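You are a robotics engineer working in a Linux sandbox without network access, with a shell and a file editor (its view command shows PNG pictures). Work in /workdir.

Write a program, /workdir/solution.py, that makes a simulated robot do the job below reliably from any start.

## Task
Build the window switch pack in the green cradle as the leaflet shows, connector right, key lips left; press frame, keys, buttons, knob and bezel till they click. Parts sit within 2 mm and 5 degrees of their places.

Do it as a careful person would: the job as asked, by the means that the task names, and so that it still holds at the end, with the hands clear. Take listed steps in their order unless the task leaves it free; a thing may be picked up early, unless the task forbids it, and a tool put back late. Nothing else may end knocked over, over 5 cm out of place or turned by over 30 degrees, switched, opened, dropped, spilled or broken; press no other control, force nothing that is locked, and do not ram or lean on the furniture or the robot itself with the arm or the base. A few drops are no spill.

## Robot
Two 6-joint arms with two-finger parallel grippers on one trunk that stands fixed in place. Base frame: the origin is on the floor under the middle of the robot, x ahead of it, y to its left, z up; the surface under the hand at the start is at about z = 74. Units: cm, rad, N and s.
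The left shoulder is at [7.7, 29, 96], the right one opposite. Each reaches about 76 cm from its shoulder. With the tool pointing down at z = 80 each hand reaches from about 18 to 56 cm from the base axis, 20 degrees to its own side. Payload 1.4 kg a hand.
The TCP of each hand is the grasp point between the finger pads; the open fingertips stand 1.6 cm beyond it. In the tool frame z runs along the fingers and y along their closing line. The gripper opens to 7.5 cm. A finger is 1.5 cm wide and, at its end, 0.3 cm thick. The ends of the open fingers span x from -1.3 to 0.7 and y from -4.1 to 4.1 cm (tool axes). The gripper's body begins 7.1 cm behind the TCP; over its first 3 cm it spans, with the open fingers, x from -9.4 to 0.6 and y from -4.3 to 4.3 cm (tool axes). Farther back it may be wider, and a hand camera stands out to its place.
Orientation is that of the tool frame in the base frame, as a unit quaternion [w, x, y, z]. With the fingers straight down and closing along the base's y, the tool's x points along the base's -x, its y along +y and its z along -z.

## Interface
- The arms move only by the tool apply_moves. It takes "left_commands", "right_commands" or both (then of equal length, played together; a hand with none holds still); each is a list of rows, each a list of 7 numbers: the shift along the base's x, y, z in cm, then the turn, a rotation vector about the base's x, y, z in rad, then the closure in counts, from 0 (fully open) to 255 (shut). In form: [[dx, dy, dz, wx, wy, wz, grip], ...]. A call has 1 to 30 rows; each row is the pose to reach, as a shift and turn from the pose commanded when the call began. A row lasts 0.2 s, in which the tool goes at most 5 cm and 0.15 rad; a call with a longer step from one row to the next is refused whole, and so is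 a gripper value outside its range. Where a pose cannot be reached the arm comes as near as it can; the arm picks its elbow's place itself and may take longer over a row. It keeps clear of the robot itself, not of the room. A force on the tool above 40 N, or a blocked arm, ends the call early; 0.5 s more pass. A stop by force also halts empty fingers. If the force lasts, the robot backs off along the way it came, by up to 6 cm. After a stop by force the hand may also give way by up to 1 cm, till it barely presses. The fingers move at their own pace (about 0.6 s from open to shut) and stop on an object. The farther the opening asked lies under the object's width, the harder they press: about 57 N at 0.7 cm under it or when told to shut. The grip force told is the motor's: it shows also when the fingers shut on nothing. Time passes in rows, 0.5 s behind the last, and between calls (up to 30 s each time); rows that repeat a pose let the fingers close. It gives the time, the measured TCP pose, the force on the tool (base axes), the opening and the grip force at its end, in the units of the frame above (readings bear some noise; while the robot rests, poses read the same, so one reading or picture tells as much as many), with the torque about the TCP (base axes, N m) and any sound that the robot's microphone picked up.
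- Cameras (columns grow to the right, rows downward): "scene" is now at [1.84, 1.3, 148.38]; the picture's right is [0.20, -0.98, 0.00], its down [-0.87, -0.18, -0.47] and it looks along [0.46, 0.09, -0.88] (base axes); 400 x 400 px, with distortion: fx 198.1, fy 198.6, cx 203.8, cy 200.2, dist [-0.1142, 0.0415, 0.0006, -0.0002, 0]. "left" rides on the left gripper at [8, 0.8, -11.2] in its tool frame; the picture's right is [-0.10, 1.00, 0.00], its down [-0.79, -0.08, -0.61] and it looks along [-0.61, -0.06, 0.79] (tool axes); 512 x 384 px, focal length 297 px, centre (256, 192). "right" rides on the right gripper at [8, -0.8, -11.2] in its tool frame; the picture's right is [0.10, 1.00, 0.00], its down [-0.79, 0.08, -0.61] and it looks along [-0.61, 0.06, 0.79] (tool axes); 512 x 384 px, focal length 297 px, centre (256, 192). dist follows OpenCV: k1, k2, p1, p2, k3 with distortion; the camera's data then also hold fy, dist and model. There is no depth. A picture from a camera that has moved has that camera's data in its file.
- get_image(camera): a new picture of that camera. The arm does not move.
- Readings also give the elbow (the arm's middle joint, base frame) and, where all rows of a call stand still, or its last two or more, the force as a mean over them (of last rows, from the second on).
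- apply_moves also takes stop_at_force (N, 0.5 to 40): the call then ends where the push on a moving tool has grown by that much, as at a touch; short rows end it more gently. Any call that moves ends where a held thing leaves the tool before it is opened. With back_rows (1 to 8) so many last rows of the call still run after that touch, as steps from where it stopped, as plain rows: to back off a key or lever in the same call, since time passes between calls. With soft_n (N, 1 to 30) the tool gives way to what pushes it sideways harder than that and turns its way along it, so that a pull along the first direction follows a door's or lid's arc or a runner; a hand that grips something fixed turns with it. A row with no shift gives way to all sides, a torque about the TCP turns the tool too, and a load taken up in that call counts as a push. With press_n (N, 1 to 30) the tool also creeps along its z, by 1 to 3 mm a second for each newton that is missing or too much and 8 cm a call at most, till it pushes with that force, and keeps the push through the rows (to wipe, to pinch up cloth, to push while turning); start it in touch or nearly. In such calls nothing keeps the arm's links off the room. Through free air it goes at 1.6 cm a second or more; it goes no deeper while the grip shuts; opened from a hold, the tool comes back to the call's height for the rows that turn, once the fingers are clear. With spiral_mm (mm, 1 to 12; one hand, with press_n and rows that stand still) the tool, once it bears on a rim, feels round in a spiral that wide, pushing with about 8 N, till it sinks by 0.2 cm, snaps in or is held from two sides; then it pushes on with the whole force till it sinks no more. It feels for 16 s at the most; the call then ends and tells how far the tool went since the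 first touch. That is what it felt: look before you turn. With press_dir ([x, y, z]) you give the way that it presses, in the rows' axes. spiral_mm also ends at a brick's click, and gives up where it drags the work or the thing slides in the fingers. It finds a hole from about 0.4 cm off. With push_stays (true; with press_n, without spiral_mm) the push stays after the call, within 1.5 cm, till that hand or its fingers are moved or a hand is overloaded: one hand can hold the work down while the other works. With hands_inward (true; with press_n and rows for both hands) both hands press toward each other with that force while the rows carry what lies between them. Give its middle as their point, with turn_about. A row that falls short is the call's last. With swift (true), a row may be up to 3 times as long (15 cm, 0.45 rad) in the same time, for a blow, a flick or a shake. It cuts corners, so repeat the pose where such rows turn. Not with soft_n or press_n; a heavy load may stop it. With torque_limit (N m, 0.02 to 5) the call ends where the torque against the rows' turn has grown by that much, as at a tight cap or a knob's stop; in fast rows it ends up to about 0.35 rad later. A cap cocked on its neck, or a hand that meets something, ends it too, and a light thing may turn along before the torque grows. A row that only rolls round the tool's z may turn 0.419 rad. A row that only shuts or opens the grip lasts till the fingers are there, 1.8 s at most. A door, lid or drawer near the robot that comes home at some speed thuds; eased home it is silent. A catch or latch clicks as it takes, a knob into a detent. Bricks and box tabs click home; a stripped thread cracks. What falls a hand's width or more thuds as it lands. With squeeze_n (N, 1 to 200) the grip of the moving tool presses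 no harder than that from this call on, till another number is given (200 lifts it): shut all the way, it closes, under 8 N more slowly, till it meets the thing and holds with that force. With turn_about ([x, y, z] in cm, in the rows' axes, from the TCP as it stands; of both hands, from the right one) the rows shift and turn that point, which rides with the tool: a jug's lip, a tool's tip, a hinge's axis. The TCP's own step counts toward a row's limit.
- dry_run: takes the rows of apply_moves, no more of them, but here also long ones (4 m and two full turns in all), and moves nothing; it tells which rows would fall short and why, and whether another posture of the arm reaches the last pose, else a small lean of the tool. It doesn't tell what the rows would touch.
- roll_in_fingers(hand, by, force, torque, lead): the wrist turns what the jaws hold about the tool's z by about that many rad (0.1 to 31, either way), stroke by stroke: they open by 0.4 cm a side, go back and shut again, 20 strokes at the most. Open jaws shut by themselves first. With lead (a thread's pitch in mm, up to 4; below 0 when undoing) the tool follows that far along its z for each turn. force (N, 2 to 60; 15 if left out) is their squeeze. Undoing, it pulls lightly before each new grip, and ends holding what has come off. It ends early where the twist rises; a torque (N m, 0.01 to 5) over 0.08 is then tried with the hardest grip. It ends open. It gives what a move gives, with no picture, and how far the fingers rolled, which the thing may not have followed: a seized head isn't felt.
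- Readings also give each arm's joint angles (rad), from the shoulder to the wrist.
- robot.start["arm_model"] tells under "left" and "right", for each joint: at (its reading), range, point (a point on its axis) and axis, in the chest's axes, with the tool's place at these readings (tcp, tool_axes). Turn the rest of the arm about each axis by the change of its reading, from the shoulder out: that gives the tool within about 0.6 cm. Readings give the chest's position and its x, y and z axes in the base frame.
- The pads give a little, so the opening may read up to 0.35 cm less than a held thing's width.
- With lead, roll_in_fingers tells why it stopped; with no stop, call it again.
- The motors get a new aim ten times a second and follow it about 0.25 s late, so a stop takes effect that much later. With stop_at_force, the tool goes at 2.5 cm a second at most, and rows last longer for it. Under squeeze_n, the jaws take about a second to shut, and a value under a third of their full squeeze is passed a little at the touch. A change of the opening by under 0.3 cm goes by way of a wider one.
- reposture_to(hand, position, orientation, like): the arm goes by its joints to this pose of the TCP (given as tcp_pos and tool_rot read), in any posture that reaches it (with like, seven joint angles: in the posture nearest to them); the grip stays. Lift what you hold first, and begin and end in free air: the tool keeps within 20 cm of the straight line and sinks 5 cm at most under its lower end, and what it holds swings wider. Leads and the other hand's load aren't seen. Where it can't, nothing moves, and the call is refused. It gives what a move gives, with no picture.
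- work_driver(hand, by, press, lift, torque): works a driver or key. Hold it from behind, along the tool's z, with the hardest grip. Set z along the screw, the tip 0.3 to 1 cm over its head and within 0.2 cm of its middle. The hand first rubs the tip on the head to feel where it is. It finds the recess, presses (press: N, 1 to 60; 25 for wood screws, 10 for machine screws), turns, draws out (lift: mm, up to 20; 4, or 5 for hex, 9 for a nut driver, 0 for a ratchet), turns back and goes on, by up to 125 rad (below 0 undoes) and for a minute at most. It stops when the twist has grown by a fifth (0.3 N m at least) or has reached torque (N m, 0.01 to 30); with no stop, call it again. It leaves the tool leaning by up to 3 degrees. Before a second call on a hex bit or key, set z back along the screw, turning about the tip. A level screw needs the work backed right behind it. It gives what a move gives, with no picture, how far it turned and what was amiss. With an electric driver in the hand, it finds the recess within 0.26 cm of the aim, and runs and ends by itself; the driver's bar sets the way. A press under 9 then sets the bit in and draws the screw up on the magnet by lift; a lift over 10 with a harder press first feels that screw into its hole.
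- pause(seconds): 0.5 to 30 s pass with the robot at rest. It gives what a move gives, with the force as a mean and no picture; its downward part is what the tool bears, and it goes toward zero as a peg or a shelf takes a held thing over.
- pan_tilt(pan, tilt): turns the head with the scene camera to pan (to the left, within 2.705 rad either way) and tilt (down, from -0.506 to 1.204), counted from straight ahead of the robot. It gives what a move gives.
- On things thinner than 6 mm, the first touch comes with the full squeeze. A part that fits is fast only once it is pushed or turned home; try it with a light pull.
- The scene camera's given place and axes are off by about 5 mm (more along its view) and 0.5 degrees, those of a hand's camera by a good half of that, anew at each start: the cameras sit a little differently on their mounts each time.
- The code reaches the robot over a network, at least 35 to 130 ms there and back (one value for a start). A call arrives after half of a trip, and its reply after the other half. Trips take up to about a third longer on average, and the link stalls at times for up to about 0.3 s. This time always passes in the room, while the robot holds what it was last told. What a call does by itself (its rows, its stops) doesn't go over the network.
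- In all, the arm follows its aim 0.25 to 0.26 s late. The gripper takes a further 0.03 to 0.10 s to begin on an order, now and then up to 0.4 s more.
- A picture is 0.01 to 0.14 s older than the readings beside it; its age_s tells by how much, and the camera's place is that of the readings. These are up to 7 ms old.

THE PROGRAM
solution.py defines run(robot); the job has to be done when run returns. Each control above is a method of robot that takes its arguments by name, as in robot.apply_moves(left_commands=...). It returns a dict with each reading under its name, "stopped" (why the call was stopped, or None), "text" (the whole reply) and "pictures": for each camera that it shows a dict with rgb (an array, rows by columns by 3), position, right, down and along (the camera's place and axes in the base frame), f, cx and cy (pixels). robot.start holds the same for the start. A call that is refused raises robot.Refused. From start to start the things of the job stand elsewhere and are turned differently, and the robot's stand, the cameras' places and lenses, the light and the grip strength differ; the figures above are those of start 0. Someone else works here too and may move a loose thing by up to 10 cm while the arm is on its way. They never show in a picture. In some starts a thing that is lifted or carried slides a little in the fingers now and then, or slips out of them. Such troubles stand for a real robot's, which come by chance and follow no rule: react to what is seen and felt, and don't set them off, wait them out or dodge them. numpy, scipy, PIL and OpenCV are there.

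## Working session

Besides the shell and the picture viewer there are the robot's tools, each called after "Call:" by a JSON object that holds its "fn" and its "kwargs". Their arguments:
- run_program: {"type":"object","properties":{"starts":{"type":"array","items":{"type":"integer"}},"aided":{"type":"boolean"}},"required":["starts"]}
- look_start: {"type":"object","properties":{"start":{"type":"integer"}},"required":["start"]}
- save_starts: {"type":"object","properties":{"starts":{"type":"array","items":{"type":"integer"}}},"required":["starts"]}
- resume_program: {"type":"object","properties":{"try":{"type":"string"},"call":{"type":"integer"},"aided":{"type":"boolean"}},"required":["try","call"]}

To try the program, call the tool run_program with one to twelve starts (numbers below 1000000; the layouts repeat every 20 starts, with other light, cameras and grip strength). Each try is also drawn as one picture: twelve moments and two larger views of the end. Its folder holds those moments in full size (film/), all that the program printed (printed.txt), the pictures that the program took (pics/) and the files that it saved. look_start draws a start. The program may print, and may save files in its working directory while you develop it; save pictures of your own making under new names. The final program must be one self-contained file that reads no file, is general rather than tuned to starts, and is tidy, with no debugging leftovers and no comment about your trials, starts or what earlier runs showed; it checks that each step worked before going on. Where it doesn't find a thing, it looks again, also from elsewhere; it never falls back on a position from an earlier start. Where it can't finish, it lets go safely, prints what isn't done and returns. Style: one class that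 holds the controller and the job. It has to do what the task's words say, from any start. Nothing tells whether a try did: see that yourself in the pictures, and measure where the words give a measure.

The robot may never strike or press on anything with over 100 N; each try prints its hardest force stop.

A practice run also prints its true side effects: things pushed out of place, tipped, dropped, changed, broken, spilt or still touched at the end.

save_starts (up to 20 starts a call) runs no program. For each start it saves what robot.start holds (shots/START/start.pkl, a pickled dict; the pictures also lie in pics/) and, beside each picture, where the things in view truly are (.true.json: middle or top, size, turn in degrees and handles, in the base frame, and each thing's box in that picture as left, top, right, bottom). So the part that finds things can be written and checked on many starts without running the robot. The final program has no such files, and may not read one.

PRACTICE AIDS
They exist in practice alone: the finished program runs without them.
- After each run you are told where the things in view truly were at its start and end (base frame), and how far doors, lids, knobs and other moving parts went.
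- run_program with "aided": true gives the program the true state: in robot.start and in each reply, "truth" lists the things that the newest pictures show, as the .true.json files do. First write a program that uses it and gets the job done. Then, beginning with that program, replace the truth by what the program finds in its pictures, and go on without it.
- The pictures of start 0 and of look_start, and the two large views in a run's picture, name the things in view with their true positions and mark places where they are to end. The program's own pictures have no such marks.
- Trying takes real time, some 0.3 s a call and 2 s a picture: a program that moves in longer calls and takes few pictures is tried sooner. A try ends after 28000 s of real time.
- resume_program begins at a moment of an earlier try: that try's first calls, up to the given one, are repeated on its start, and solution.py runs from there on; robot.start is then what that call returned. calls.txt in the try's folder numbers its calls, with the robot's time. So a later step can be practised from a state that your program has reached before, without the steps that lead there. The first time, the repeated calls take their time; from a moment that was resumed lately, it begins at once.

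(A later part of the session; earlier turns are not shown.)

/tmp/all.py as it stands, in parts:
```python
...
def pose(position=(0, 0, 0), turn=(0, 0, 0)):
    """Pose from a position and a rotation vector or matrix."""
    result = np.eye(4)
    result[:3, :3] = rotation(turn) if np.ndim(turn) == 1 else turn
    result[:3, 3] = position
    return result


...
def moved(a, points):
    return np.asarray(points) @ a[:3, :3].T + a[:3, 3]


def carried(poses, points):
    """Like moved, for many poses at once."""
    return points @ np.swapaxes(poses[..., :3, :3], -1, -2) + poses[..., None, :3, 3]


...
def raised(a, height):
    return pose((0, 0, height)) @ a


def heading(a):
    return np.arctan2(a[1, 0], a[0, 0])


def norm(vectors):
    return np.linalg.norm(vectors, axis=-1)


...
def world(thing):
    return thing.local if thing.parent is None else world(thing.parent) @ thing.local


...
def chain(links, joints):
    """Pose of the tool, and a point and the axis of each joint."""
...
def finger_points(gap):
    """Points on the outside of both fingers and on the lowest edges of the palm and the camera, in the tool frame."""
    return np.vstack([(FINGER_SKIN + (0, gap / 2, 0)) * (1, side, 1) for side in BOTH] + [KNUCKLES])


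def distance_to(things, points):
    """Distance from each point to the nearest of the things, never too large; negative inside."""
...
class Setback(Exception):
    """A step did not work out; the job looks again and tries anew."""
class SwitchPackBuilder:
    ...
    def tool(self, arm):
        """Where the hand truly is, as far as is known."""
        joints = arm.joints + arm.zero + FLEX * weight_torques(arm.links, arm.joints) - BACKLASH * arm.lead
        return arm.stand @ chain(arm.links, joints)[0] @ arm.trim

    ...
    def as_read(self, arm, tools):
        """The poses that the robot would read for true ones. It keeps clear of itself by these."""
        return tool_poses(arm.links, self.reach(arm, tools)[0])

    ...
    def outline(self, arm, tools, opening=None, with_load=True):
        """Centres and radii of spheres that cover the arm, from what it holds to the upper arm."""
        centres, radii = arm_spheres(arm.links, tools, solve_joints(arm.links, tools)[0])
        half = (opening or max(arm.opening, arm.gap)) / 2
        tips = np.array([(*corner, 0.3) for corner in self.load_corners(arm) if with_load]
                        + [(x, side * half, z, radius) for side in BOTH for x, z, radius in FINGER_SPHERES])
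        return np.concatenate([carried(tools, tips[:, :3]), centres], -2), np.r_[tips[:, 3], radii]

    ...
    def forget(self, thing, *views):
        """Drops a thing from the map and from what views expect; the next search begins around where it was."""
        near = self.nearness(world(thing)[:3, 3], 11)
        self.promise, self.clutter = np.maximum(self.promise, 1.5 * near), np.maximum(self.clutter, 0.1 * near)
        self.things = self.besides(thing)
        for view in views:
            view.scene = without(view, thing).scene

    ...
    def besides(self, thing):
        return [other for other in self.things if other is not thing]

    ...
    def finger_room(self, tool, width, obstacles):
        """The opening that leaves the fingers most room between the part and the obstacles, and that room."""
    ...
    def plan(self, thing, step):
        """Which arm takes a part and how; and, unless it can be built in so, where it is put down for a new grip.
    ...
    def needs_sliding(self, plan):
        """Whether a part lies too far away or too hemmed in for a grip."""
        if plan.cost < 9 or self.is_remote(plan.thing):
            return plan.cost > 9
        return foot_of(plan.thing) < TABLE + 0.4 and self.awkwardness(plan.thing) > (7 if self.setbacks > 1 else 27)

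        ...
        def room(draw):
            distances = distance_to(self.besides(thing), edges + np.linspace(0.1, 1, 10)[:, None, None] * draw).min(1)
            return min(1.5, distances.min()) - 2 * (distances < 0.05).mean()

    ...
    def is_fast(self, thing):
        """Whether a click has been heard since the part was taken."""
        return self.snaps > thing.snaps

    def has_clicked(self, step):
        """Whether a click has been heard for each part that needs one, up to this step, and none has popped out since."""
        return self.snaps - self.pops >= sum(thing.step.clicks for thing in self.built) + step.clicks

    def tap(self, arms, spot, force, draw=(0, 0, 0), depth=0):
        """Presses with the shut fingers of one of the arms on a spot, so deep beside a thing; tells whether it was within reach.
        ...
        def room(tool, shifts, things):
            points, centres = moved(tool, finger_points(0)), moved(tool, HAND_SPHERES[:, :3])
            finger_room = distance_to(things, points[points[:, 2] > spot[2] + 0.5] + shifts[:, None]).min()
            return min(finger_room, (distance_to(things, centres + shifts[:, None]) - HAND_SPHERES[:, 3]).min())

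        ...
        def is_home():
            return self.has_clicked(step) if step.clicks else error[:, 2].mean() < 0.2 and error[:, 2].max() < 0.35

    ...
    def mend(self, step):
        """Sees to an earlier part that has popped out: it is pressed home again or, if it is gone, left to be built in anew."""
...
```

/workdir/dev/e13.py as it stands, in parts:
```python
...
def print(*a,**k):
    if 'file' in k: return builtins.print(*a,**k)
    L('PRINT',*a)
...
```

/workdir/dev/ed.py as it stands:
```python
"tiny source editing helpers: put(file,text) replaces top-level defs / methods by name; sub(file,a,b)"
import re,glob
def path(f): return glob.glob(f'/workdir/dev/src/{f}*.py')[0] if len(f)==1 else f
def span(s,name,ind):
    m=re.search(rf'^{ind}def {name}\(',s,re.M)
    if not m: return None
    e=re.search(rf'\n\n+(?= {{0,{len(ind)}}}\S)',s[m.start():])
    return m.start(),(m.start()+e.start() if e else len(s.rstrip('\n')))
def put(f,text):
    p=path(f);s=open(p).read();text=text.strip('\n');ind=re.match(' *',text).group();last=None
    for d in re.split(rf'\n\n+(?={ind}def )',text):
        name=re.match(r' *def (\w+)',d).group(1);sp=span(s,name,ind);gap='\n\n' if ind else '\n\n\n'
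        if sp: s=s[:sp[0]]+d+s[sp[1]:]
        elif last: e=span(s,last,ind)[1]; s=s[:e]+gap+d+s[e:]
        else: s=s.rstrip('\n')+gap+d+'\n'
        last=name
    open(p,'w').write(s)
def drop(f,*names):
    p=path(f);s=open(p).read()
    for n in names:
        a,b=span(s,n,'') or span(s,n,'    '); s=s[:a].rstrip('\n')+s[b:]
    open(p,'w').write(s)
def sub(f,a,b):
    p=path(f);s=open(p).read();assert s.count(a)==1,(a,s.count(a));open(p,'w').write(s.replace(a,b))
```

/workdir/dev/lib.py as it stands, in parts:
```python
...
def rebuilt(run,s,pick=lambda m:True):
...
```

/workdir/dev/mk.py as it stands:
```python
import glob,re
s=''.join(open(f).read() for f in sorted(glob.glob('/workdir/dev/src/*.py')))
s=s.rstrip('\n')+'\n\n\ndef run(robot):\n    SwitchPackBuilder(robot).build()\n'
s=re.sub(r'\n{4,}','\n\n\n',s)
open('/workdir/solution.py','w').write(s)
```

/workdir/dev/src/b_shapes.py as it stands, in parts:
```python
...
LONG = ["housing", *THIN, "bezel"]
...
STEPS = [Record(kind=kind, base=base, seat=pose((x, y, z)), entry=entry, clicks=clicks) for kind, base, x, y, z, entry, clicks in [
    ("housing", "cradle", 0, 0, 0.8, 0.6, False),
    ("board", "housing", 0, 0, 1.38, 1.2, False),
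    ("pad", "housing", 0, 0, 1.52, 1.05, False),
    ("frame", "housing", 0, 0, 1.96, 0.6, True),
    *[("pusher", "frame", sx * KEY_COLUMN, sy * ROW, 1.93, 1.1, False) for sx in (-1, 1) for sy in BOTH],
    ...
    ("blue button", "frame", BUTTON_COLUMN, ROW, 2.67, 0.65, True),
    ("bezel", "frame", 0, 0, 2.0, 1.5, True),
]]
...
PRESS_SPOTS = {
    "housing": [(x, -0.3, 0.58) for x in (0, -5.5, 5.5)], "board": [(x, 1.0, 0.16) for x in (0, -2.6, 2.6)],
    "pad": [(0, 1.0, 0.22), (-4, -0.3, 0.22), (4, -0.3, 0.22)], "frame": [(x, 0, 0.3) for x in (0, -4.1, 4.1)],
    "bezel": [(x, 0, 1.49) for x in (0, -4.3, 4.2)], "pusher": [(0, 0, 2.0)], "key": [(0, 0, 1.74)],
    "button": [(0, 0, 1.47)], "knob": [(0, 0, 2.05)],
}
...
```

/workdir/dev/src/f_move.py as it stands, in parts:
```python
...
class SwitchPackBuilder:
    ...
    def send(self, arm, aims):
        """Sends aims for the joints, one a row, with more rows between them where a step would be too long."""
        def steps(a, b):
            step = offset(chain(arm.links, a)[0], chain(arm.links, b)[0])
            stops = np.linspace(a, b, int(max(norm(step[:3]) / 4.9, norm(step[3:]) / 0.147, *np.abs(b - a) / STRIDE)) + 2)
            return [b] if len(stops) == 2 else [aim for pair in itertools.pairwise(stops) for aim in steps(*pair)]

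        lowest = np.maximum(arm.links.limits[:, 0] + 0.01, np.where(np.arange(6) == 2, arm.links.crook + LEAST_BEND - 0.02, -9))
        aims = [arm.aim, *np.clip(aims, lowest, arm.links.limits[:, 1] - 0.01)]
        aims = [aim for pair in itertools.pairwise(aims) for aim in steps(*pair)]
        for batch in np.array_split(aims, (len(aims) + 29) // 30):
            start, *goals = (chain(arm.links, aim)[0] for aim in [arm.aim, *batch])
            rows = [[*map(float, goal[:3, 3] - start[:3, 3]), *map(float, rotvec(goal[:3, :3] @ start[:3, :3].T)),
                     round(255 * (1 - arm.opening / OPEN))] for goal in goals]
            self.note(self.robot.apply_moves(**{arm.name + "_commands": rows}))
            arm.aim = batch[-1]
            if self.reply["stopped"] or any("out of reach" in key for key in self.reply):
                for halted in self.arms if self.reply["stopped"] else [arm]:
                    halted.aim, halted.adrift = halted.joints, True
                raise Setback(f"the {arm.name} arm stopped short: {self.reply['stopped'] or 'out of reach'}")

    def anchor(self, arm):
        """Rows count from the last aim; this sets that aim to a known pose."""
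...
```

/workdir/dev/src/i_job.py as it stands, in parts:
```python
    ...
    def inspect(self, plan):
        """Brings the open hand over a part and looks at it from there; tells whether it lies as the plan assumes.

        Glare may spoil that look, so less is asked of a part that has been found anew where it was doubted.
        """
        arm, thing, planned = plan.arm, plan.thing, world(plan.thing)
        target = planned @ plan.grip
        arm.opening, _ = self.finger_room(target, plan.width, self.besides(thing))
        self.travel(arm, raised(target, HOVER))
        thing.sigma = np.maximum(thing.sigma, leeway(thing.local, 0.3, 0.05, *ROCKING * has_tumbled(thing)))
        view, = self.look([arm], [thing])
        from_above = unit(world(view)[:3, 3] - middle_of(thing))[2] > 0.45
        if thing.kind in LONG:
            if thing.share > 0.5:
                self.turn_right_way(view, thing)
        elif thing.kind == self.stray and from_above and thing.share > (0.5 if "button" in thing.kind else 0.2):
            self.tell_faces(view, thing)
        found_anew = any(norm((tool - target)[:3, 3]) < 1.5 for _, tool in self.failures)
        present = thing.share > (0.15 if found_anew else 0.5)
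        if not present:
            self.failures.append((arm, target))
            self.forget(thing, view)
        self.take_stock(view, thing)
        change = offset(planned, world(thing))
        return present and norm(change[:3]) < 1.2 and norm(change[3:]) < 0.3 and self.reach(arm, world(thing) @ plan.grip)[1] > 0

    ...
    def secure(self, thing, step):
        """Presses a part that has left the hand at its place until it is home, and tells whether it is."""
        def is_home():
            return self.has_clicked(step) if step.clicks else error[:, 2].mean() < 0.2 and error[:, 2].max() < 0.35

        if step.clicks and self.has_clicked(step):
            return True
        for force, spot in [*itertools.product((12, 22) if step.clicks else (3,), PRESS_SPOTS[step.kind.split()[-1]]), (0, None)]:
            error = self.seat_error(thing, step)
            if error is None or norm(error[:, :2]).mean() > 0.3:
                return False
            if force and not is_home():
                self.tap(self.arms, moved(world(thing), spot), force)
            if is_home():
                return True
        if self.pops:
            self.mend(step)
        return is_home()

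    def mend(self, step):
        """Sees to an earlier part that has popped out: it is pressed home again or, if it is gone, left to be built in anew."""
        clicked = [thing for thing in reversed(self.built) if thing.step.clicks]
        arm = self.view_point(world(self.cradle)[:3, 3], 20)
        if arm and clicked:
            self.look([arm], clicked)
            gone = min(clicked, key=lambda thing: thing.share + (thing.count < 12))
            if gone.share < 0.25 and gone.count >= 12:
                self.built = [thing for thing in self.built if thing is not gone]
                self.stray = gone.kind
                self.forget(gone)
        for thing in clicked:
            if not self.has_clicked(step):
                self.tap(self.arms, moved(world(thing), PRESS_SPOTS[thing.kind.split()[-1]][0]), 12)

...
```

```bash
cd /workdir/dev; python3 - <<'E'
from ed import *
sub('b','("bezel", "frame", 0, 0, 2.0, 1.5, True),','("bezel", "cradle", 0, 0, 2.0, 1.5, True),  # it hides the frame')
sub('f','''                    halted.aim, halted.adrift = halted.joints, True
''','''                    halted.aim, halted.adrift = halted.joints, True
                if not self.reply["stopped"]:
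                    self.heed_chest(arm)
''')
s=open(path('f')).read();a,b=span(s,'send','    ')
put('f',s[a:b]+'''

    def heed_chest(self, arm):
        """The robot has kept an arm off itself. If that was at the chest, the chest counts as larger from now on."""
        centres, radii = self.outline(arm, self.tool(arm), with_load=False)
        if (distance_to(self.room[:1], centres) - radii).min() < 2.5:
            self.room[0].local = pose((0.5, 0, 0)) @ self.room[0].local
''')
sub('i','''        target = planned @ plan.grip
        arm.opening, _ =''','''        target = planned @ plan.grip
        found_anew = any(norm((tool - target)[:3, 3]) < 1.5 for _, tool in self.failures)
        self.failures.append((arm, target))
        arm.opening, _ =''')
sub('i','''        found_anew = any(norm((tool - target)[:3, 3]) < 1.5 for _, tool in self.failures)
        present = thing.share > (0.15 if found_anew else 0.5)
        if not present:
            self.failures.append((arm, target))
            self.forget(thing, view)
''','''        present = thing.share > (0.15 if found_anew else 0.5)
        if present:
            self.failures.pop()
        else:
            self.forget(thing, view)
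''')
sub('i','''            self.mend(step)
        return is_home()''','''            self.mend(step)
            if step.kind in LONG and self.is_fast(thing) and not is_home():
                raise Setback("a part that has popped out is not home again")
        return is_home()''')
sub('i','''        for thing in clicked:
            if not self.has_clicked(step):
                self.tap(self.arms, moved(world(thing), PRESS_SPOTS[thing.kind.split()[-1]][0]), 12)''','''        arms, force = [self.arms[self.setbacks % 2]] if self.setbacks > 1 else self.arms, (12, 22, 6)[self.setbacks % 3]
        for thing in clicked:
            if not self.has_clicked(step):
                self.tap(arms, moved(world(thing), PRESS_SPOTS[thing.kind.split()[-1]][0]), force)''')
sub('i','''        """Sees to an earlier part that has popped out: it is pressed home again or, if it is gone, left to be built in anew."""
''','''        """Sees to an earlier part that has popped out: it is pressed home again or, if it is gone, left to be built in anew.

        The arm and the force change from one try to the next.
        """
''')
E
cat > q.py <<'E'
from lib import *
for b,m,V in rebuilt(42,214,lambda m:m['n']==142):
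    t=[t for t in b.things if t.kind=='frame'][0];print(world(t)[:3,3],np.degrees(heading(world(t))))
    a=b.arms[0];c,r=b.outline(a,b.tool(a),with_load=False);print('near',(distance_to(b.room[:1],c)-r).min(), 'true-read',b.tool(a)[:3,3]-chain(a.links,a.joints)[0][:3,3])
    for sh in (0,.5,1,1.5,2,2.5,3):
        b.room[0].local=pose((sh,0,0));p=b.plan(t,STEPS[3]);T=world(t)@p.grip;op=b.finger_room(T,p.width,b.besides(t))
        sl=b.needs_sliding(p)
        b.room[0].local=np.eye(4);R=b.as_read(p.arm,np.array([raised(T,h) for h in np.arange(0,10,.5)]))
        c,r=b.outline(p.arm,R,op[0])
        print(sh,p.arm.name,round(p.cost,1),p.rest is not None,'grip',p.grip[:3,3],p.width,'z',T[:3,2],np.array(op),'fing',distance_to(b.room[:1],carried(R,finger_points(op[0]))).min().round(2),'sph',(distance_to(b.room[:1],c)-r).min().round(2),'slide',sl)
        b.failures.append((p.arm,T))
E
python3 q.py; grep -n '"frame":' src/b_shapes.py | cut -c1-220; grep -n "HANDLES =" -B3 -A8 src/b_shapes.py | cut -c1-200
```

```text
[21.17 15.15 75.02] -54.08029565079219
near 1.0902522365659042 true-read [0.54 0.8  0.03]
0 left 4.0 False grip [0.05 0.   1.32] 5.0 z [-0.06  0.07 -1.  ] [5.35 0.11] fing 0.42 sph -0.08 slide False
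0.5 left 2.3 True grip [4.05 0.   1.27] 5.0 z [-0.06  0.07 -1.  ] [6.8  0.79] fing 1.58 sph 1.91 slide False
1 left 3.0 True grip [4.27 0.   1.34] 5.0 z [-0.26  0.34 -0.91] [6.8  0.79] fing 2.88 sph 2.96 slide False
1.5 left 3.7 True grip [4.11 0.   1.31] 5.0 z [-0.11  0.14 -0.98] [6.8 0.6] fing 2.34 sph 2.67 slide False
2 right 4.1 True grip [ 4.78 -0.    1.14] 5.0 z [-0.45  0.62 -0.64] [6.3  0.54] fing 3.79 sph 3.41 slide False
2.5 left 4.2 True grip [4.38 0.   1.33] 5.0 z [-0.3   0.4  -0.87] [6.3  0.54] fing 3.06 sph 3.17 slide False
3 right 5.2 True grip [4.27 0.   1.34] 5.0 z [-0.26  0.34 -0.91] [5.6  0.28] fing 4.11 sph 4.2 slide False
147:    "housing": housing_shape(), "board": board_shape(), "pad": pad_shape(), "frame": frame_shape(),
186:    "frame": [((0,), ALONG, 5.0, 0.3, [0.65, 0.3]), ((-4, 4), ALONG, 5.0, 0.3, [0.7, 0.3])],
198:    "pad": [(0, 1.0, 0.22), (-4, -0.3, 0.22), (4, -0.3, 0.22)], "frame": [(x, 0, 0.3) for x in (0, -4.1, 4.1)],
178-# Where a part is taken from above: x or (x, y), the directions (degrees from x) that the hand may face, the width between the
179-# fingers, the height of the top there, and how deep the fingertips go below it. With the first of these it is built in.
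180-ALONG, ACROSS_IT, ALL_ROUND = (0, 180), (90, 270), (0, 90, 180, 270)
181:HANDLES = {
182-    "housing": [((-2.5, 2.5), ALONG, 5.0, 1.15, [0.9]), ((-5.8, 5.8), ALONG, 5.0, 1.15, [0.95]),
183-                ((-7.32,), ACROSS_IT, 0.16, 1.15, [0.55]), ((8.05,), ACROSS_IT, 1.62, 1.15, [0.58])],
184-    "board": [((0,), ALONG, 4.4, 0.16, [0.6, 0.4, 0.16]), ((-6.6, -5.8, -3, 3, 5.8, 6.6), ALONG, 4.4, 0.16, [0.65, 0.16])],
185-    "pad": [((0,), ALONG, 4.42, 0.22, [0.7, 0.45, 0.22]), ((-6.6, -5.8, -3, 3, 5.8, 6.6), ALONG, 4.42, 0.22, [0.7, 0.22])],
186-    "frame": [((0,), ALONG, 5.0, 0.3, [0.65, 0.3]), ((-4, 4), ALONG, 5.0, 0.3, [0.7, 0.3])],
187-    "bezel": [((0,), ALONG, 5.72, 1.49, [1.05]), ((-6, -3, 3, 6), ALONG, 5.72, 1.49, [1.2]),
188-              (list(itertools.product((-4.28, 0, 4.28), (-1.2, 0, 1.2))), ACROSS_IT, 1.3, 1.49, [0.7])],
189-    "pusher": [((0,), ALL_ROUND, 0.8, 2.0, [0.95])],
```

```bash
cd /workdir/dev; python3 mk.py; python3 chk.py; awk 'length>132' ../solution.py | wc -l; wc -l ../solution.py; cp ../solution.py bak/sol43.py; cp -r src bak/r43; grep -n "truth\|open(\|pickle" ../solution.py | head; tail -5 ../solution.py
```

```text
unused: [] ['__init__', 'build']
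0
2557 ../solution.py
                self.withdraw(arm)


def run(robot):
    SwitchPackBuilder(robot).build()
```

Call:
{"fn": "run_program", "kwargs": {"starts": [311,312,313,314,315,316,317,318,319,320,321,322], "aided": false}}

```text
start 311: the program ran to its end; ended at 1375 s after 683 calls; force stops 0; side effects: none; picture: runs/043_start311/film.png
truly, at the start (base frame, cm): dark grey housing middle [44.0, 29.3, 74.9], turned -42.0 degrees; green circuit board middle [34.8, 22.4, 75.4], turned -43.0 degrees; silicone key pad middle [30.2, 17.5, 75.5], turned -49.0 degrees; orange pusher middle [56.0, -7.3, 75.0], turned 100.0 degrees; orange pusher middle [40.2, 9.7, 75.0], turned 68.0 degrees; orange pusher middle [42.3, -14.9, 75.0], turned 105.0 degrees; orange pusher middle [45.3, 20.6, 75.0], turned -93.0 degrees; white guide frame middle [23.1, 9.2, 75.7], turned -22.0 degrees; silver window key middle [60.8, 0.0, 74.9], turned -76.0 degrees; black window key middle [51.0, -5.6, 74.9], turned 51.0 degrees; black window key middle [47.3, -14.0, 74.9], turned -62.0 degrees; red push button middle [52.6, 15.6, 74.7], turned -26.0 degrees; green push button middle [45.0, -8.0, 74.7], turned 20.0 degrees; black mirror knob middle [48.9, 18.2, 75.0], turned 176.0 degrees; grey trim bezel middle [64.9, 9.0, 74.7], turned -47.0 degrees; grey tray middle [13.7, 38.4, 75.1], turned -45.0 degrees
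truly, at the end (base frame, cm): white guide frame middle [49.8, 8.1, 76.7], turned -45.0 degrees; silver window key middle [49.1, 10.6, 77.5], turned -45.0 degrees; silver window key middle [47.4, 8.8, 77.5], turned -44.0 degrees; black window key middle [50.3, 5.9, 77.5], turned -44.0 degrees; black window key middle [52.0, 7.6, 77.5], turned -44.0 degrees; red push button middle [44.8, 11.4, 77.5], turned -44.0 degrees; blue push button middle [54.8, 4.9, 77.5], turned 136.0 degrees; green push button middle [53.1, 3.2, 77.5], turned -44.0 degrees; black mirror knob middle [46.5, 13.1, 77.7], turned 152.0 degrees; grey trim bezel middle [49.8, 8.1, 76.8], turned 135.0 degrees; grey tray middle [13.7, 38.4, 75.1], turned -45.0 degrees; door middle [19.2, -82.9, 99.9], turned to 0.0 degrees (shut 0.0, open 100.0)
truly, parts that move: door turns from 0 (shut) to 100 (open) degrees: 0 at the start, 0 to 0 on the way, 0 at the end
Trying again: the left arm stopped short: stopped in row 10 (left hand): the held thing left the tool; the commanded pose is now the measured one.
The switch pack is built.

start 312: the program ran to its end; ended at 1576 s after 740 calls; force stops 0; side effects: none; picture: runs/043_start312/film.png
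truly, at the start (base frame, cm): dark grey housing middle [44.5, 27.2, 74.9], turned -36.0 degrees; green circuit board middle [35.0, 23.9, 75.4], turned -51.0 degrees; silicone key pad middle [30.5, 14.1, 75.3], turned -43.0 degrees; orange pusher middle [46.3, -13.4, 75.0], turned 119.0 degrees; orange pusher middle [58.6, -13.9, 75.0], turned 15.0 degrees; orange pusher middle [32.9, -3.1, 75.0], turned -72.0 degrees; orange pusher middle [40.4, -3.8, 75.0], turned 142.0 degrees; white guide frame middle [21.9, 11.1, 75.7], turned -55.0 degrees; silver window key middle [55.3, -1.7, 74.9], turned -66.0 degrees; silver window key middle [66.5, -13.1, 74.9], turned -55.0 degrees; black window key middle [60.4, 1.2, 74.9], turned -170.0 degrees; black window key middle [56.3, -21.3, 74.9], turned 45.0 degrees; red push button middle [41.7, 15.3, 74.7], turned 87.0 degrees; blue push button middle [44.1, 17.9, 74.7], turned -50.0 degrees; green push button middle [54.0, -13.1, 74.7], turned 83.0 degrees; black mirror knob middle [47.6, -7.6, 75.0], turned -108.0 degrees
truly, at the end (base frame, cm): white guide frame middle [49.8, 8.1, 76.7], turned -45.0 degrees; silver window key middle [49.1, 10.5, 77.5], turned -47.0 degrees; silver window key middle [47.4, 8.8, 77.5], turned -46.0 degrees; black window key middle [50.4, 5.9, 77.5], turned -45.0 degrees; black window key middle [52.1, 7.6, 77.5], turned -45.0 degrees; red push button middle [44.9, 11.3, 77.5], turned -44.0 degrees; blue push button middle [54.8, 4.9, 77.5], turned -135.0 degrees; green push button middle [53.1, 3.2, 77.5], turned -45.0 degrees; black mirror knob middle [46.6, 13.0, 77.7], turned -165.0 degrees; grey trim bezel middle [49.8, 8.1, 76.8], turned 135.0 degrees; grey tray middle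 [13.7, 38.4, 75.1], turned -45.0 degrees; door middle [19.2, -82.9, 99.9], turned to 0.0 degrees (shut 0.0, open 100.0)
truly, parts that move: door turns from 0 (shut) to 100 (open) degrees: 0 at the start, 0 to 0 on the way, 0 at the end
Trying again: the right arm stopped short: stopped in row 20 (right hand): the held thing left the tool; the commanded pose is now the measured one.
The switch pack is built.

start 313: the program ran to its end; ended at 1305 s after 695 calls; force stops 0; side effects: none; picture: runs/043_start313/film.png
truly, at the start (base frame, cm): dark grey housing middle [44.4, 26.0, 74.9], turned -47.0 degrees; green circuit board middle [36.7, 23.4, 75.4], turned -49.0 degrees; silicone key pad middle [31.9, 18.0, 75.5], turned -47.0 degrees; orange pusher middle [25.5, 25.4, 75.0], turned 127.0 degrees; orange pusher middle [61.7, 11.3, 75.0], turned 80.0 degrees; orange pusher middle [37.4, 0.6, 75.0], turned -66.0 degrees; orange pusher middle [49.7, 28.2, 75.0], turned 74.0 degrees; white guide frame middle [23.5, 11.2, 75.7], turned -45.0 degrees; silver window key middle [62.6, 1.1, 74.9], turned -59.0 degrees; silver window key middle [55.6, -12.6, 74.9], turned -45.0 degrees; black window key middle [67.3, -1.3, 74.9], turned -20.0 degrees; black window key middle [56.2, -6.2, 74.9], turned -45.0 degrees; red push button middle [41.3, 13.2, 74.7], turned 73.0 degrees; blue push button middle [64.6, 6.5, 74.7], turned -149.0 degrees; black mirror knob middle [40.1, -3.8, 75.0], turned -24.0 degrees; grey trim bezel middle [71.2, -13.7, 74.7], turned 11.0 degrees
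truly, at the end (base frame, cm): white guide frame middle [49.8, 8.1, 76.7], turned -45.0 degrees; silver window key middle [49.1, 10.5, 77.5], turned -44.0 degrees; silver window key middle [47.4, 8.8, 77.5], turned -45.0 degrees; black window key middle [50.4, 5.9, 77.5], turned -45.0 degrees; black window key middle [52.1, 7.6, 77.5], turned -45.0 degrees; red push button middle [44.9, 11.3, 77.5], turned -45.0 degrees; blue push button middle [54.8, 4.9, 77.5], turned 135.0 degrees; green push button middle [53.1, 3.2, 77.5], turned -45.0 degrees; black mirror knob middle [46.6, 13.0, 77.7], turned -60.0 degrees; grey trim bezel middle [49.8, 8.1, 76.8], turned -45.0 degrees; grey tray middle [13.7, 38.4, 75.1], turned -45.0 degrees; door middle [19.2, -82.9, 99.9], turned to 0.0 degrees (shut 0.0, open 100.0)
truly, parts that move: door turns from 0 (shut) to 100 (open) degrees: 0 at the start, 0 to 0 on the way, 0 at the end
Trying again: the silver key has slid in the fingers.
Trying again: the green button has slid in the fingers.
Trying again: the left arm stopped short: stopped in row 19 (left hand): the arm was blocked; the commanded pose is now the measured one.
The switch pack is built.

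start 314: the program ran to its end; ended at 1165 s after 578 calls; force stops 0; side effects: none; picture: runs/043_start314/film.png
truly, at the start (base frame, cm): dark grey housing middle [43.4, 28.3, 74.9], turned -38.0 degrees; green circuit board middle [32.7, 26.4, 75.4], turned -46.0 degrees; silicone key pad middle [27.0, 20.5, 75.5], turned -48.0 degrees; orange pusher middle [38.7, -2.8, 75.0], turned 38.0 degrees; orange pusher middle [35.2, -10.3, 75.0], turned 128.0 degrees; orange pusher middle [45.4, 1.2, 75.0], turned -5.0 degrees; white guide frame middle [21.2, 14.9, 75.7], turned -55.0 degrees; silver window key middle [58.2, 4.2, 74.9], turned -40.0 degrees; silver window key middle [60.6, -19.0, 74.9], turned -158.0 degrees; black window key middle [42.7, -7.5, 74.9], turned -32.0 degrees; black window key middle [63.1, -9.5, 74.9], turned 121.0 degrees; red push button middle [39.0, -13.8, 74.7], turned -28.0 degrees; blue push button middle [53.5, 1.4, 74.7], turned 28.0 degrees; green push button middle [47.7, -6.3, 74.7], turned 86.0 degrees; black mirror knob middle [31.9, 5.3, 75.0], turned 121.0 degrees; grey trim bezel middle [61.7, 11.5, 74.7], turned -45.0 degrees
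truly, at the end (base frame, cm): dark grey housing middle [46.8, 11.2, 75.7], turned -45.0 degrees; white guide frame middle [46.3, 11.7, 76.7], turned -45.0 degrees; silver window key middle [45.5, 14.1, 77.5], turned -45.0 degrees; silver window key middle [43.8, 12.4, 77.5], turned -45.0 degrees; black window key middle [48.5, 11.1, 77.5], turned -45.0 degrees; black window key middle [46.8, 9.4, 77.5], turned -45.0 degrees; red push button middle [41.3, 14.9, 77.5], turned -134.0 degrees; blue push button middle [51.2, 8.4, 77.5], turned -45.0 degrees; green push button middle [49.5, 6.7, 77.5], turned 45.0 degrees; black mirror knob middle [43.0, 16.6, 77.7], turned 84.0 degrees; grey trim bezel middle [46.3, 11.7, 76.8], turned 135.0 degrees; grey tray middle [10.1, 41.9, 75.1], turned -45.0 degrees; door middle [15.7, -79.3, 99.9], turned to 0.0 degrees (shut 0.0, open 100.0); leaflet middle [61.9, 36.6, 87.3], turned -34.0 degrees
truly, parts that move: door turns from 0 (shut) to 100 (open) degrees: 0 at the start, 0 to 0 on the way, 0 at the end
The switch pack is built.

start 315: the program ran to its end; ended at 1237 s after 606 calls; force stops 0; side effects: none; picture: runs/043_start315/film.png
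truly, at the start (base frame, cm): dark grey housing middle [43.5, 38.8, 74.9], turned 118.0 degrees; green circuit board middle [38.7, 25.1, 75.4], turned -41.0 degrees; silicone key pad middle [31.6, 22.7, 75.2], turned -43.0 degrees; orange pusher middle [36.3, 2.6, 75.0], turned 149.0 degrees; orange pusher middle [56.3, 22.1, 75.0], turned -43.0 degrees; orange pusher middle [69.4, -9.3, 75.0], turned -152.0 degrees; orange pusher middle [47.2, 9.6, 75.0], turned 75.0 degrees; white guide frame middle [26.8, 16.1, 75.7], turned -42.0 degrees; silver window key middle [64.4, -1.8, 74.9], turned -22.0 degrees; silver window key middle [64.4, -9.1, 74.9], turned 74.0 degrees; black window key middle [56.9, -0.4, 74.9], turned 119.0 degrees; black window key middle [58.8, -7.5, 74.9], turned -37.0 degrees; red push button middle [43.8, -0.8, 74.7], turned -130.0 degrees; blue push button middle [60.4, 25.0, 74.7], turned -110.0 degrees; green push button middle [46.8, -12.9, 74.7], turned -67.0 degrees; black mirror knob middle [47.2, -5.4, 75.0], turned 167.0 degrees
truly, at the end (base frame, cm): white guide frame middle [53.4, 11.7, 76.7], turned -45.0 degrees; silver window key middle [52.6, 14.1, 77.5], turned -46.0 degrees; silver window key middle [50.9, 12.4, 77.5], turned -45.0 degrees; black window key middle [53.9, 9.5, 77.5], turned -46.0 degrees; black window key middle [55.6, 11.2, 77.5], turned -45.0 degrees; red push button middle [48.4, 14.9, 77.5], turned 136.0 degrees; blue push button middle [58.3, 8.5, 77.5], turned 136.0 degrees; green push button middle [56.7, 6.8, 77.5], turned -135.0 degrees; black mirror knob middle [50.1, 16.6, 77.7], turned 79.0 degrees; grey trim bezel middle [53.4, 11.7, 76.8], turned 135.0 degrees; grey tray middle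 [17.2, 41.9, 75.1], turned -45.0 degrees; door middle [22.8, -79.3, 99.9], turned to 0.0 degrees (shut 0.0, open 100.0)
truly, parts that move: door turns from 0 (shut) to 100 (open) degrees: 0 at the start, 0 to 0 on the way, 0 at the end
The switch pack is built.

start 316: the program ran to its end; ended at 1145 s after 582 calls; force stops 0; side effects: none; picture: runs/043_start316/film.png
truly, at the start (base frame, cm): dark grey housing middle [39.4, 31.5, 74.9], turned -49.0 degrees; green circuit board middle [31.1, 30.0, 75.2], turned -45.0 degrees; silicone key pad middle [27.5, 21.6, 75.5], turned -39.0 degrees; orange pusher middle [59.6, -8.9, 75.0], turned 104.0 degrees; orange pusher middle [29.6, 4.1, 75.0], turned -130.0 degrees; orange pusher middle [58.9, 6.8, 75.0], turned 73.0 degrees; orange pusher middle [37.2, 17.8, 75.0], turned 15.0 degrees; white guide frame middle [20.7, 16.5, 75.7], turned -49.0 degrees; silver window key middle [56.4, 1.3, 74.9], turned -18.0 degrees; silver window key middle [64.7, 3.6, 74.9], turned -53.0 degrees; black window key middle [50.9, -6.6, 74.9], turned -59.0 degrees; black window key middle [60.3, -2.3, 74.9], turned -30.0 degrees; red push button middle [34.0, 12.7, 74.7], turned -140.0 degrees; blue push button middle [46.4, -5.5, 74.7], turned 14.0 degrees; green push button middle [55.1, -3.3, 74.7], turned -173.0 degrees; black mirror knob middle [39.9, -4.0, 75.0], turned 74.0 degrees
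truly, at the end (base frame, cm): dark grey housing middle [46.8, 11.2, 75.7], turned -45.0 degrees; white guide frame middle [46.3, 11.7, 76.7], turned -45.0 degrees; silver window key middle [45.5, 14.1, 77.5], turned -46.0 degrees; silver window key middle [43.8, 12.4, 77.5], turned -45.0 degrees; black window key middle [48.5, 11.1, 77.5], turned -46.0 degrees; black window key middle [46.8, 9.4, 77.5], turned -45.0 degrees; red push button middle [41.3, 14.9, 77.5], turned 135.0 degrees; blue push button middle [51.2, 8.4, 77.5], turned -46.0 degrees; green push button middle [49.5, 6.7, 77.5], turned 134.0 degrees; black mirror knob middle [43.0, 16.6, 77.7], turned 37.0 degrees; grey trim bezel middle [46.3, 11.7, 76.8], turned 135.0 degrees; grey tray middle [10.1, 41.9, 75.1], turned -45.0 degrees; door middle [15.7, -79.3, 99.9], turned to 0.0 degrees (shut 0.0, open 100.0)
truly, parts that move: door turns from 0 (shut) to 100 (open) degrees: 0 at the start, 0 to 0 on the way, 0 at the end
The switch pack is built.

start 317: the program ran to its end; ended at 1274 s after 635 calls; force stops 0; side effects: none; picture: runs/043_start317/film.png
truly, at the start (base frame, cm): dark grey housing middle [42.5, 31.2, 74.9], turned -50.0 degrees; green circuit board middle [35.2, 22.2, 75.4], turned -50.0 degrees; silicone key pad middle [30.4, 14.3, 75.3], turned -44.0 degrees; orange pusher middle [36.3, -5.5, 75.0], turned -118.0 degrees; orange pusher middle [53.3, 22.0, 75.0], turned -81.0 degrees; orange pusher middle [56.0, -9.0, 75.0], turned -168.0 degrees; orange pusher middle [31.4, 2.5, 75.0], turned 32.0 degrees; white guide frame middle [23.8, 10.0, 75.7], turned -43.0 degrees; silver window key middle [65.6, 0.7, 74.9], turned 69.0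 degrees; silver window key middle [66.1, -9.1, 74.9], turned 118.0 degrees; black window key middle [47.9, -10.1, 74.9], turned 179.0 degrees; black window key middle [59.6, -13.1, 74.9], turned -102.0 degrees; red push button middle [39.0, -1.6, 74.7], turned -121.0 degrees; blue push button middle [39.6, -7.5, 74.7], turned 130.0 degrees; green push button middle [48.1, 21.0, 74.7], turned 69.0 degrees; black mirror knob middle [45.9, -15.6, 75.0], turned -7.0 degrees
truly, at the end (base frame, cm): dark grey housing middle [50.3, 7.7, 75.7], turned -45.0 degrees; white guide frame middle [49.8, 8.1, 76.7], turned -45.0 degrees; silver window key middle [47.4, 8.9, 77.5], turned -45.0 degrees; silver window key middle [49.1, 10.6, 77.5], turned -45.0 degrees; black window key middle [52.1, 7.6, 77.5], turned -45.0 degrees; black window key middle [50.4, 5.9, 77.5], turned -44.0 degrees; red push button middle [44.9, 11.4, 77.5], turned 135.0 degrees; blue push button middle [54.8, 4.9, 77.5], turned 45.0 degrees; green push button middle [53.1, 3.2, 77.5], turned -44.0 degrees; black mirror knob middle [46.5, 13.1, 77.7], turned -51.0 degrees; grey trim bezel middle [49.8, 8.1, 76.8], turned -45.0 degrees; grey tray middle [13.7, 38.4, 75.1], turned -45.0 degrees; door middle [19.2, -82.9, 99.9], turned to 0.0 degrees (shut 0.0, open 100.0)
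truly, parts that move: door turns from 0 (shut) to 100 (open) degrees: 0 at the start, 0 to 0 on the way, 0 at the end
The switch pack is built.

start 318: the program ran to its end; ended at 1311 s after 664 calls; force stops 0; side effects: none; picture: runs/043_start318/film.png
truly, at the start (base frame, cm): dark grey housing middle [41.8, 32.4, 74.9], turned -53.0 degrees; green circuit board middle [32.2, 25.7, 75.4], turned -40.0 degrees; silicone key pad middle [27.5, 18.2, 75.3], turned -44.0 degrees; orange pusher middle [61.0, -8.5, 75.0], turned 20.0 degrees; orange pusher middle [41.3, -7.8, 75.0], turned -62.0 degrees; orange pusher middle [51.4, 25.3, 75.0], turned -126.0 degrees; orange pusher middle [26.1, -1.9, 75.0], turned 136.0 degrees; white guide frame middle [25.0, 10.9, 75.6], turned -45.0 degrees; silver window key middle [54.4, 2.2, 74.9], turned -24.0 degrees; silver window key middle [67.7, 4.0, 74.9], turned -46.0 degrees; black window key middle [51.8, -2.1, 74.9], turned -69.0 degrees; black window key middle [56.4, -7.8, 74.9], turned -29.0 degrees; red push button middle [61.3, -12.5, 74.7], turned -1.0 degrees; blue push button middle [47.5, 2.0, 74.7], turned 173.0 degrees; green push button middle [33.6, -7.9, 74.7], turned -57.0 degrees; black mirror knob middle [48.4, -7.8, 75.0], turned 163.0 degrees
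truly, at the end (base frame, cm): dark grey housing middle [46.8, 11.2, 75.7], turned -45.0 degrees; white guide frame middle [46.3, 11.7, 76.7], turned -45.0 degrees; silver window key middle [45.6, 14.1, 77.5], turned -46.0 degrees; silver window key middle [43.9, 12.4, 77.5], turned -45.0 degrees; black window key middle [48.6, 11.2, 77.5], turned -45.0 degrees; black window key middle [46.9, 9.5, 77.5], turned -44.0 degrees; red push button middle [41.4, 14.9, 77.5], turned -134.0 degrees; blue push button middle [51.3, 8.5, 77.5], turned 135.0 degrees; green push button middle [49.6, 6.8, 77.5], turned -134.0 degrees; black mirror knob middle [43.1, 16.6, 77.7], turned 109.0 degrees; grey trim bezel middle [46.3, 11.7, 76.8], turned 135.0 degrees; grey tray middle [10.1, 41.9, 75.1], turned -45.0 degrees; door middle [15.7, -79.3, 99.9], turned to 0.0 degrees (shut 0.0, open 100.0)
truly, parts that move: door turns from 0 (shut) to 100 (open) degrees: 0 at the start, 0 to 0 on the way, 0 at the end
Trying again: the frame does not go in.
The switch pack is built.

start 319: the program ran to its end; ended at 1215 s after 614 calls; force stops 0; side effects: none; picture: runs/043_start319/film.png
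truly, at the start (base frame, cm): dark grey housing middle [44.7, 30.5, 74.9], turned -45.0 degrees; green circuit board middle [34.5, 30.3, 74.1], turned -46.0 degrees; silicone key pad middle [24.6, 21.0, 75.5], turned -43.0 degrees; orange pusher middle [47.6, -3.3, 75.0], turned 118.0 degrees; orange pusher middle [43.4, 21.5, 75.0], turned 108.0 degrees; orange pusher middle [53.7, -2.5, 75.0], turned -153.0 degrees; white guide frame middle [26.3, 6.2, 75.3], turned -47.0 degrees; silver window key middle [58.6, 3.7, 74.9], turned -38.0 degrees; silver window key middle [56.4, 7.3, 74.9], turned -45.0 degrees; black window key middle [52.4, 1.4, 74.9], turned -171.0 degrees; black window key middle [56.8, -5.7, 74.9], turned -94.0 degrees; red push button middle [63.2, 0.1, 74.7], turned 34.0 degrees; blue push button middle [32.7, -2.1, 74.7], turned 108.0 degrees; green push button middle [46.4, -8.4, 74.7], turned -18.0 degrees; black mirror knob middle [34.2, 14.0, 75.0], turned 40.0 degrees; grey trim bezel middle [64.4, 8.4, 74.7], turned 137.0 degrees
truly, at the end (base frame, cm): dark grey housing middle [46.8, 11.2, 75.7], turned -45.0 degrees; white guide frame middle [46.3, 11.7, 76.7], turned -45.0 degrees; silver window key middle [43.9, 12.5, 77.5], turned -47.0 degrees; silver window key middle [45.6, 14.2, 77.5], turned -45.0 degrees; black window key middle [48.5, 11.2, 77.5], turned -46.0 degrees; black window key middle [46.8, 9.5, 77.5], turned -45.0 degrees; red push button middle [41.4, 15.0, 77.5], turned -45.0 degrees; blue push button middle [51.3, 8.5, 77.5], turned 45.0 degrees; green push button middle [49.6, 6.8, 77.5], turned -135.0 degrees; black mirror knob middle [43.1, 16.7, 77.7], turned -28.0 degrees; grey trim bezel middle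 [46.3, 11.7, 76.8], turned -45.0 degrees; grey tray middle [10.1, 41.9, 75.1], turned -45.0 degrees; door middle [15.7, -79.3, 99.9], turned to 0.0 degrees (shut 0.0, open 100.0)
truly, parts that move: door turns from 0 (shut) to 100 (open) degrees: 0 at the start, 0 to 0 on the way, 0 at the end
Trying again: the left arm stopped short: out of reach.
The switch pack is built.

start 320: the program ran to its end; ended at 1315 s after 691 calls; force stops 0; side effects: none; picture: runs/043_start320/film.png
truly, at the start (base frame, cm): dark grey housing middle [48.8, 21.3, 74.9], turned -50.0 degrees; green circuit board middle [36.4, 23.7, 75.4], turned -47.0 degrees; silicone key pad middle [30.8, 15.3, 75.5], turned -49.0 degrees; orange pusher middle [54.9, -10.3, 75.0], turned 49.0 degrees; orange pusher middle [61.3, -17.2, 75.0], turned -13.0 degrees; orange pusher middle [50.1, -7.4, 75.0], turned 111.0 degrees; orange pusher middle [37.4, -8.1, 75.0], turned -38.0 degrees; white guide frame middle [24.7, 11.5, 75.7], turned -48.0 degrees; silver window key middle [59.9, 8.5, 74.9], turned -61.0 degrees; silver window key middle [64.5, -4.9, 74.9], turned -56.0 degrees; black window key middle [59.0, -0.6, 74.9], turned -62.0 degrees; black window key middle [58.5, -6.1, 74.9], turned -75.0 degrees; red push button middle [39.2, -1.1, 74.7], turned 80.0 degrees; blue push button middle [32.5, 0.3, 74.7], turned -71.0 degrees; green push button middle [30.1, 2.6, 74.7], turned -155.0 degrees; black mirror knob middle [47.8, -13.2, 75.0], turned 45.0 degrees
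truly, at the end (base frame, cm): white guide frame middle [49.8, 8.1, 76.7], turned -45.0 degrees; silver window key middle [47.4, 8.9, 77.5], turned -45.0 degrees; silver window key middle [49.0, 10.6, 77.5], turned -45.0 degrees; black window key middle [52.0, 7.6, 77.5], turned -45.0 degrees; black window key middle [50.3, 5.9, 77.5], turned -46.0 degrees; red push button middle [44.8, 11.4, 77.5], turned -45.0 degrees; blue push button middle [54.8, 4.9, 77.5], turned -135.0 degrees; green push button middle [53.1, 3.2, 77.5], turned 135.0 degrees; black mirror knob middle [46.5, 13.1, 77.7], turned -2.0 degrees; grey trim bezel middle [49.8, 8.1, 76.8], turned 135.0 degrees; grey tray middle [13.7, 38.4, 75.1], turned -45.0 degrees; door middle [19.2, -82.9, 99.9], turned to 0.0 degrees (shut 0.0, open 100.0)
truly, parts that move: door turns from 0 (shut) to 100 (open) degrees: 0 at the start, 0 to 0 on the way, 0 at the end
The switch pack is built.

start 321: the program ran to its end; ended at 1051 s after 557 calls; force stops 0; side effects: none; picture: runs/043_start321/film.png
truly, at the start (base frame, cm): dark grey housing middle [55.8, 13.3, 74.9], turned -94.0 degrees; green circuit board middle [46.0, 11.3, 75.4], turned -90.0 degrees; silicone key pad middle [36.6, 11.3, 75.5], turned -99.0 degrees; orange pusher middle [42.8, 20.5, 75.0], turned 120.0 degrees; orange pusher middle [33.4, -21.7, 75.0], turned 154.0 degrees; orange pusher middle [35.6, -26.1, 75.0], turned 153.0 degrees; orange pusher middle [52.7, -29.1, 75.0], turned -58.0 degrees; white guide frame middle [28.1, 12.0, 75.7], turned -84.0 degrees; silver window key middle [48.3, -22.1, 74.9], turned -78.0 degrees; silver window key middle [48.8, -30.5, 74.9], turned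 -74.0 degrees; black window key middle [38.3, -22.3, 74.9], turned -122.0 degrees; black window key middle [37.3, -34.7, 74.9], turned -114.0 degrees; red push button middle [33.6, 1.1, 74.7], turned -158.0 degrees; blue push button middle [32.3, -30.2, 74.7], turned -154.0 degrees; green push button middle [40.5, 0.7, 74.7], turned -128.0 degrees; black mirror knob middle [27.1, -0.2, 75.0], turned 138.0 degrees
truly, at the end (base frame, cm): dark grey housing middle [46.0, -10.2, 75.7], turned -90.0 degrees; white guide frame middle [46.0, -9.5, 76.7], turned -90.0 degrees; silver window key middle [47.2, -7.3, 77.5], turned -90.0 degrees; silver window key middle [44.8, -7.3, 77.5], turned -90.0 degrees; black window key middle [47.2, -11.5, 77.5], turned -91.0 degrees; black window key middle [44.8, -11.5, 77.5], turned -91.0 degrees; red push button middle [44.8, -3.7, 77.5], turned 90.0 degrees; blue push button middle [47.2, -15.3, 77.5], turned 90.0 degrees; green push button middle [44.8, -15.3, 77.5], turned 90.0 degrees; black mirror knob middle [47.2, -3.7, 77.7], turned 59.0 degrees; grey trim bezel middle [46.0, -9.5, 76.8], turned 90.0 degrees; grey tray middle [41.8, 37.5, 75.1], turned -90.0 degrees
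Trying again: the fingers have not caught the black key.
The switch pack is built.

start 322: the program ran to its end; ended at 1197 s after 598 calls; force stops 0; side effects: none; picture: runs/043_start322/film.png
truly, at the start (base frame, cm): dark grey housing middle [47.3, 36.5, 74.9], turned -57.0 degrees; green circuit board middle [38.3, 32.9, 75.4], turned -46.0 degrees; silicone key pad middle [31.5, 27.4, 75.5], turned -44.0 degrees; orange pusher middle [62.0, 24.9, 75.0], turned -109.0 degrees; orange pusher middle [50.0, -9.8, 75.0], turned -106.0 degrees; orange pusher middle [37.7, 18.3, 75.0], turned -86.0 degrees; orange pusher middle [47.8, 2.6, 75.0], turned -30.0 degrees; white guide frame middle [23.8, 19.1, 75.3], turned -35.0 degrees; silver window key middle [53.8, 1.5, 74.9], turned 57.0 degrees; silver window key middle [67.1, 8.3, 74.9], turned -42.0 degrees; black window key middle [58.4, 3.3, 74.9], turned -49.0 degrees; black window key middle [64.3, -1.3, 74.9], turned -29.0 degrees; red push button middle [58.9, 21.7, 74.7], turned -109.0 degrees; blue push button middle [35.3, 16.3, 74.7], turned 158.0 degrees; green push button middle [43.6, 19.9, 74.7], turned 177.0 degrees; black mirror knob middle [38.1, 6.9, 75.0], turned 44.0 degrees
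truly, at the end (base frame, cm): white guide frame middle [53.3, 18.7, 76.7], turned -45.0 degrees; silver window key middle [52.6, 21.2, 77.5], turned -45.0 degrees; silver window key middle [50.9, 19.5, 77.5], turned -47.0 degrees; black window key middle [55.6, 18.2, 77.5], turned -45.0 degrees; black window key middle [53.9, 16.5, 77.5], turned -45.0 degrees; red push button middle [48.4, 22.0, 77.5], turned 135.0 degrees; blue push button middle [58.3, 15.5, 77.5], turned 135.0 degrees; green push button middle [56.6, 13.8, 77.5], turned 45.0 degrees; black mirror knob middle [50.1, 23.7, 77.7], turned -15.0 degrees; grey trim bezel middle [53.3, 18.7, 76.8], turned 135.0 degrees; grey tray middle [17.2, 49.0, 75.1], turned -45.0 degrees; door middle [22.8, -72.3, 99.9], turned to 0.0 degrees (shut 0.0, open 100.0)
truly, parts that move: door turns from 0 (shut) to 100 (open) degrees: 0 at the start, 0 to 0 on the way, 0 at the end
The switch pack is built.
```

```bash
cd /workdir/dev; cat > ends.py <<'E'
import sys,glob,os,cv2,numpy as np
ims=[]
for d in sorted(glob.glob(f'/workdir/runs/{sys.argv[1]}_start*')):
    fs=sorted([(int(os.path.basename(f).split('_')[0]),f) for f in glob.glob(d+'/pics/*.png')])
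    for _,f in fs[-2:]:
        im=cv2.imread(f)[0:250,90:422][::-1,::-1];im=(255*(im/255)**.75).astype(np.uint8);im=cv2.resize(im,(266,200),interpolation=cv2.INTER_AREA)
        cv2.putText(im,d[-3:],(2,14),0,.5,(0,255,255),1);ims.append(im)
cv2.imwrite('sheet.png',np.vstack([np.hstack(ims[k:k+6]) for k in range(0,24,6)]))
E
python3 ends.py 043
```

```text
(no output)
```

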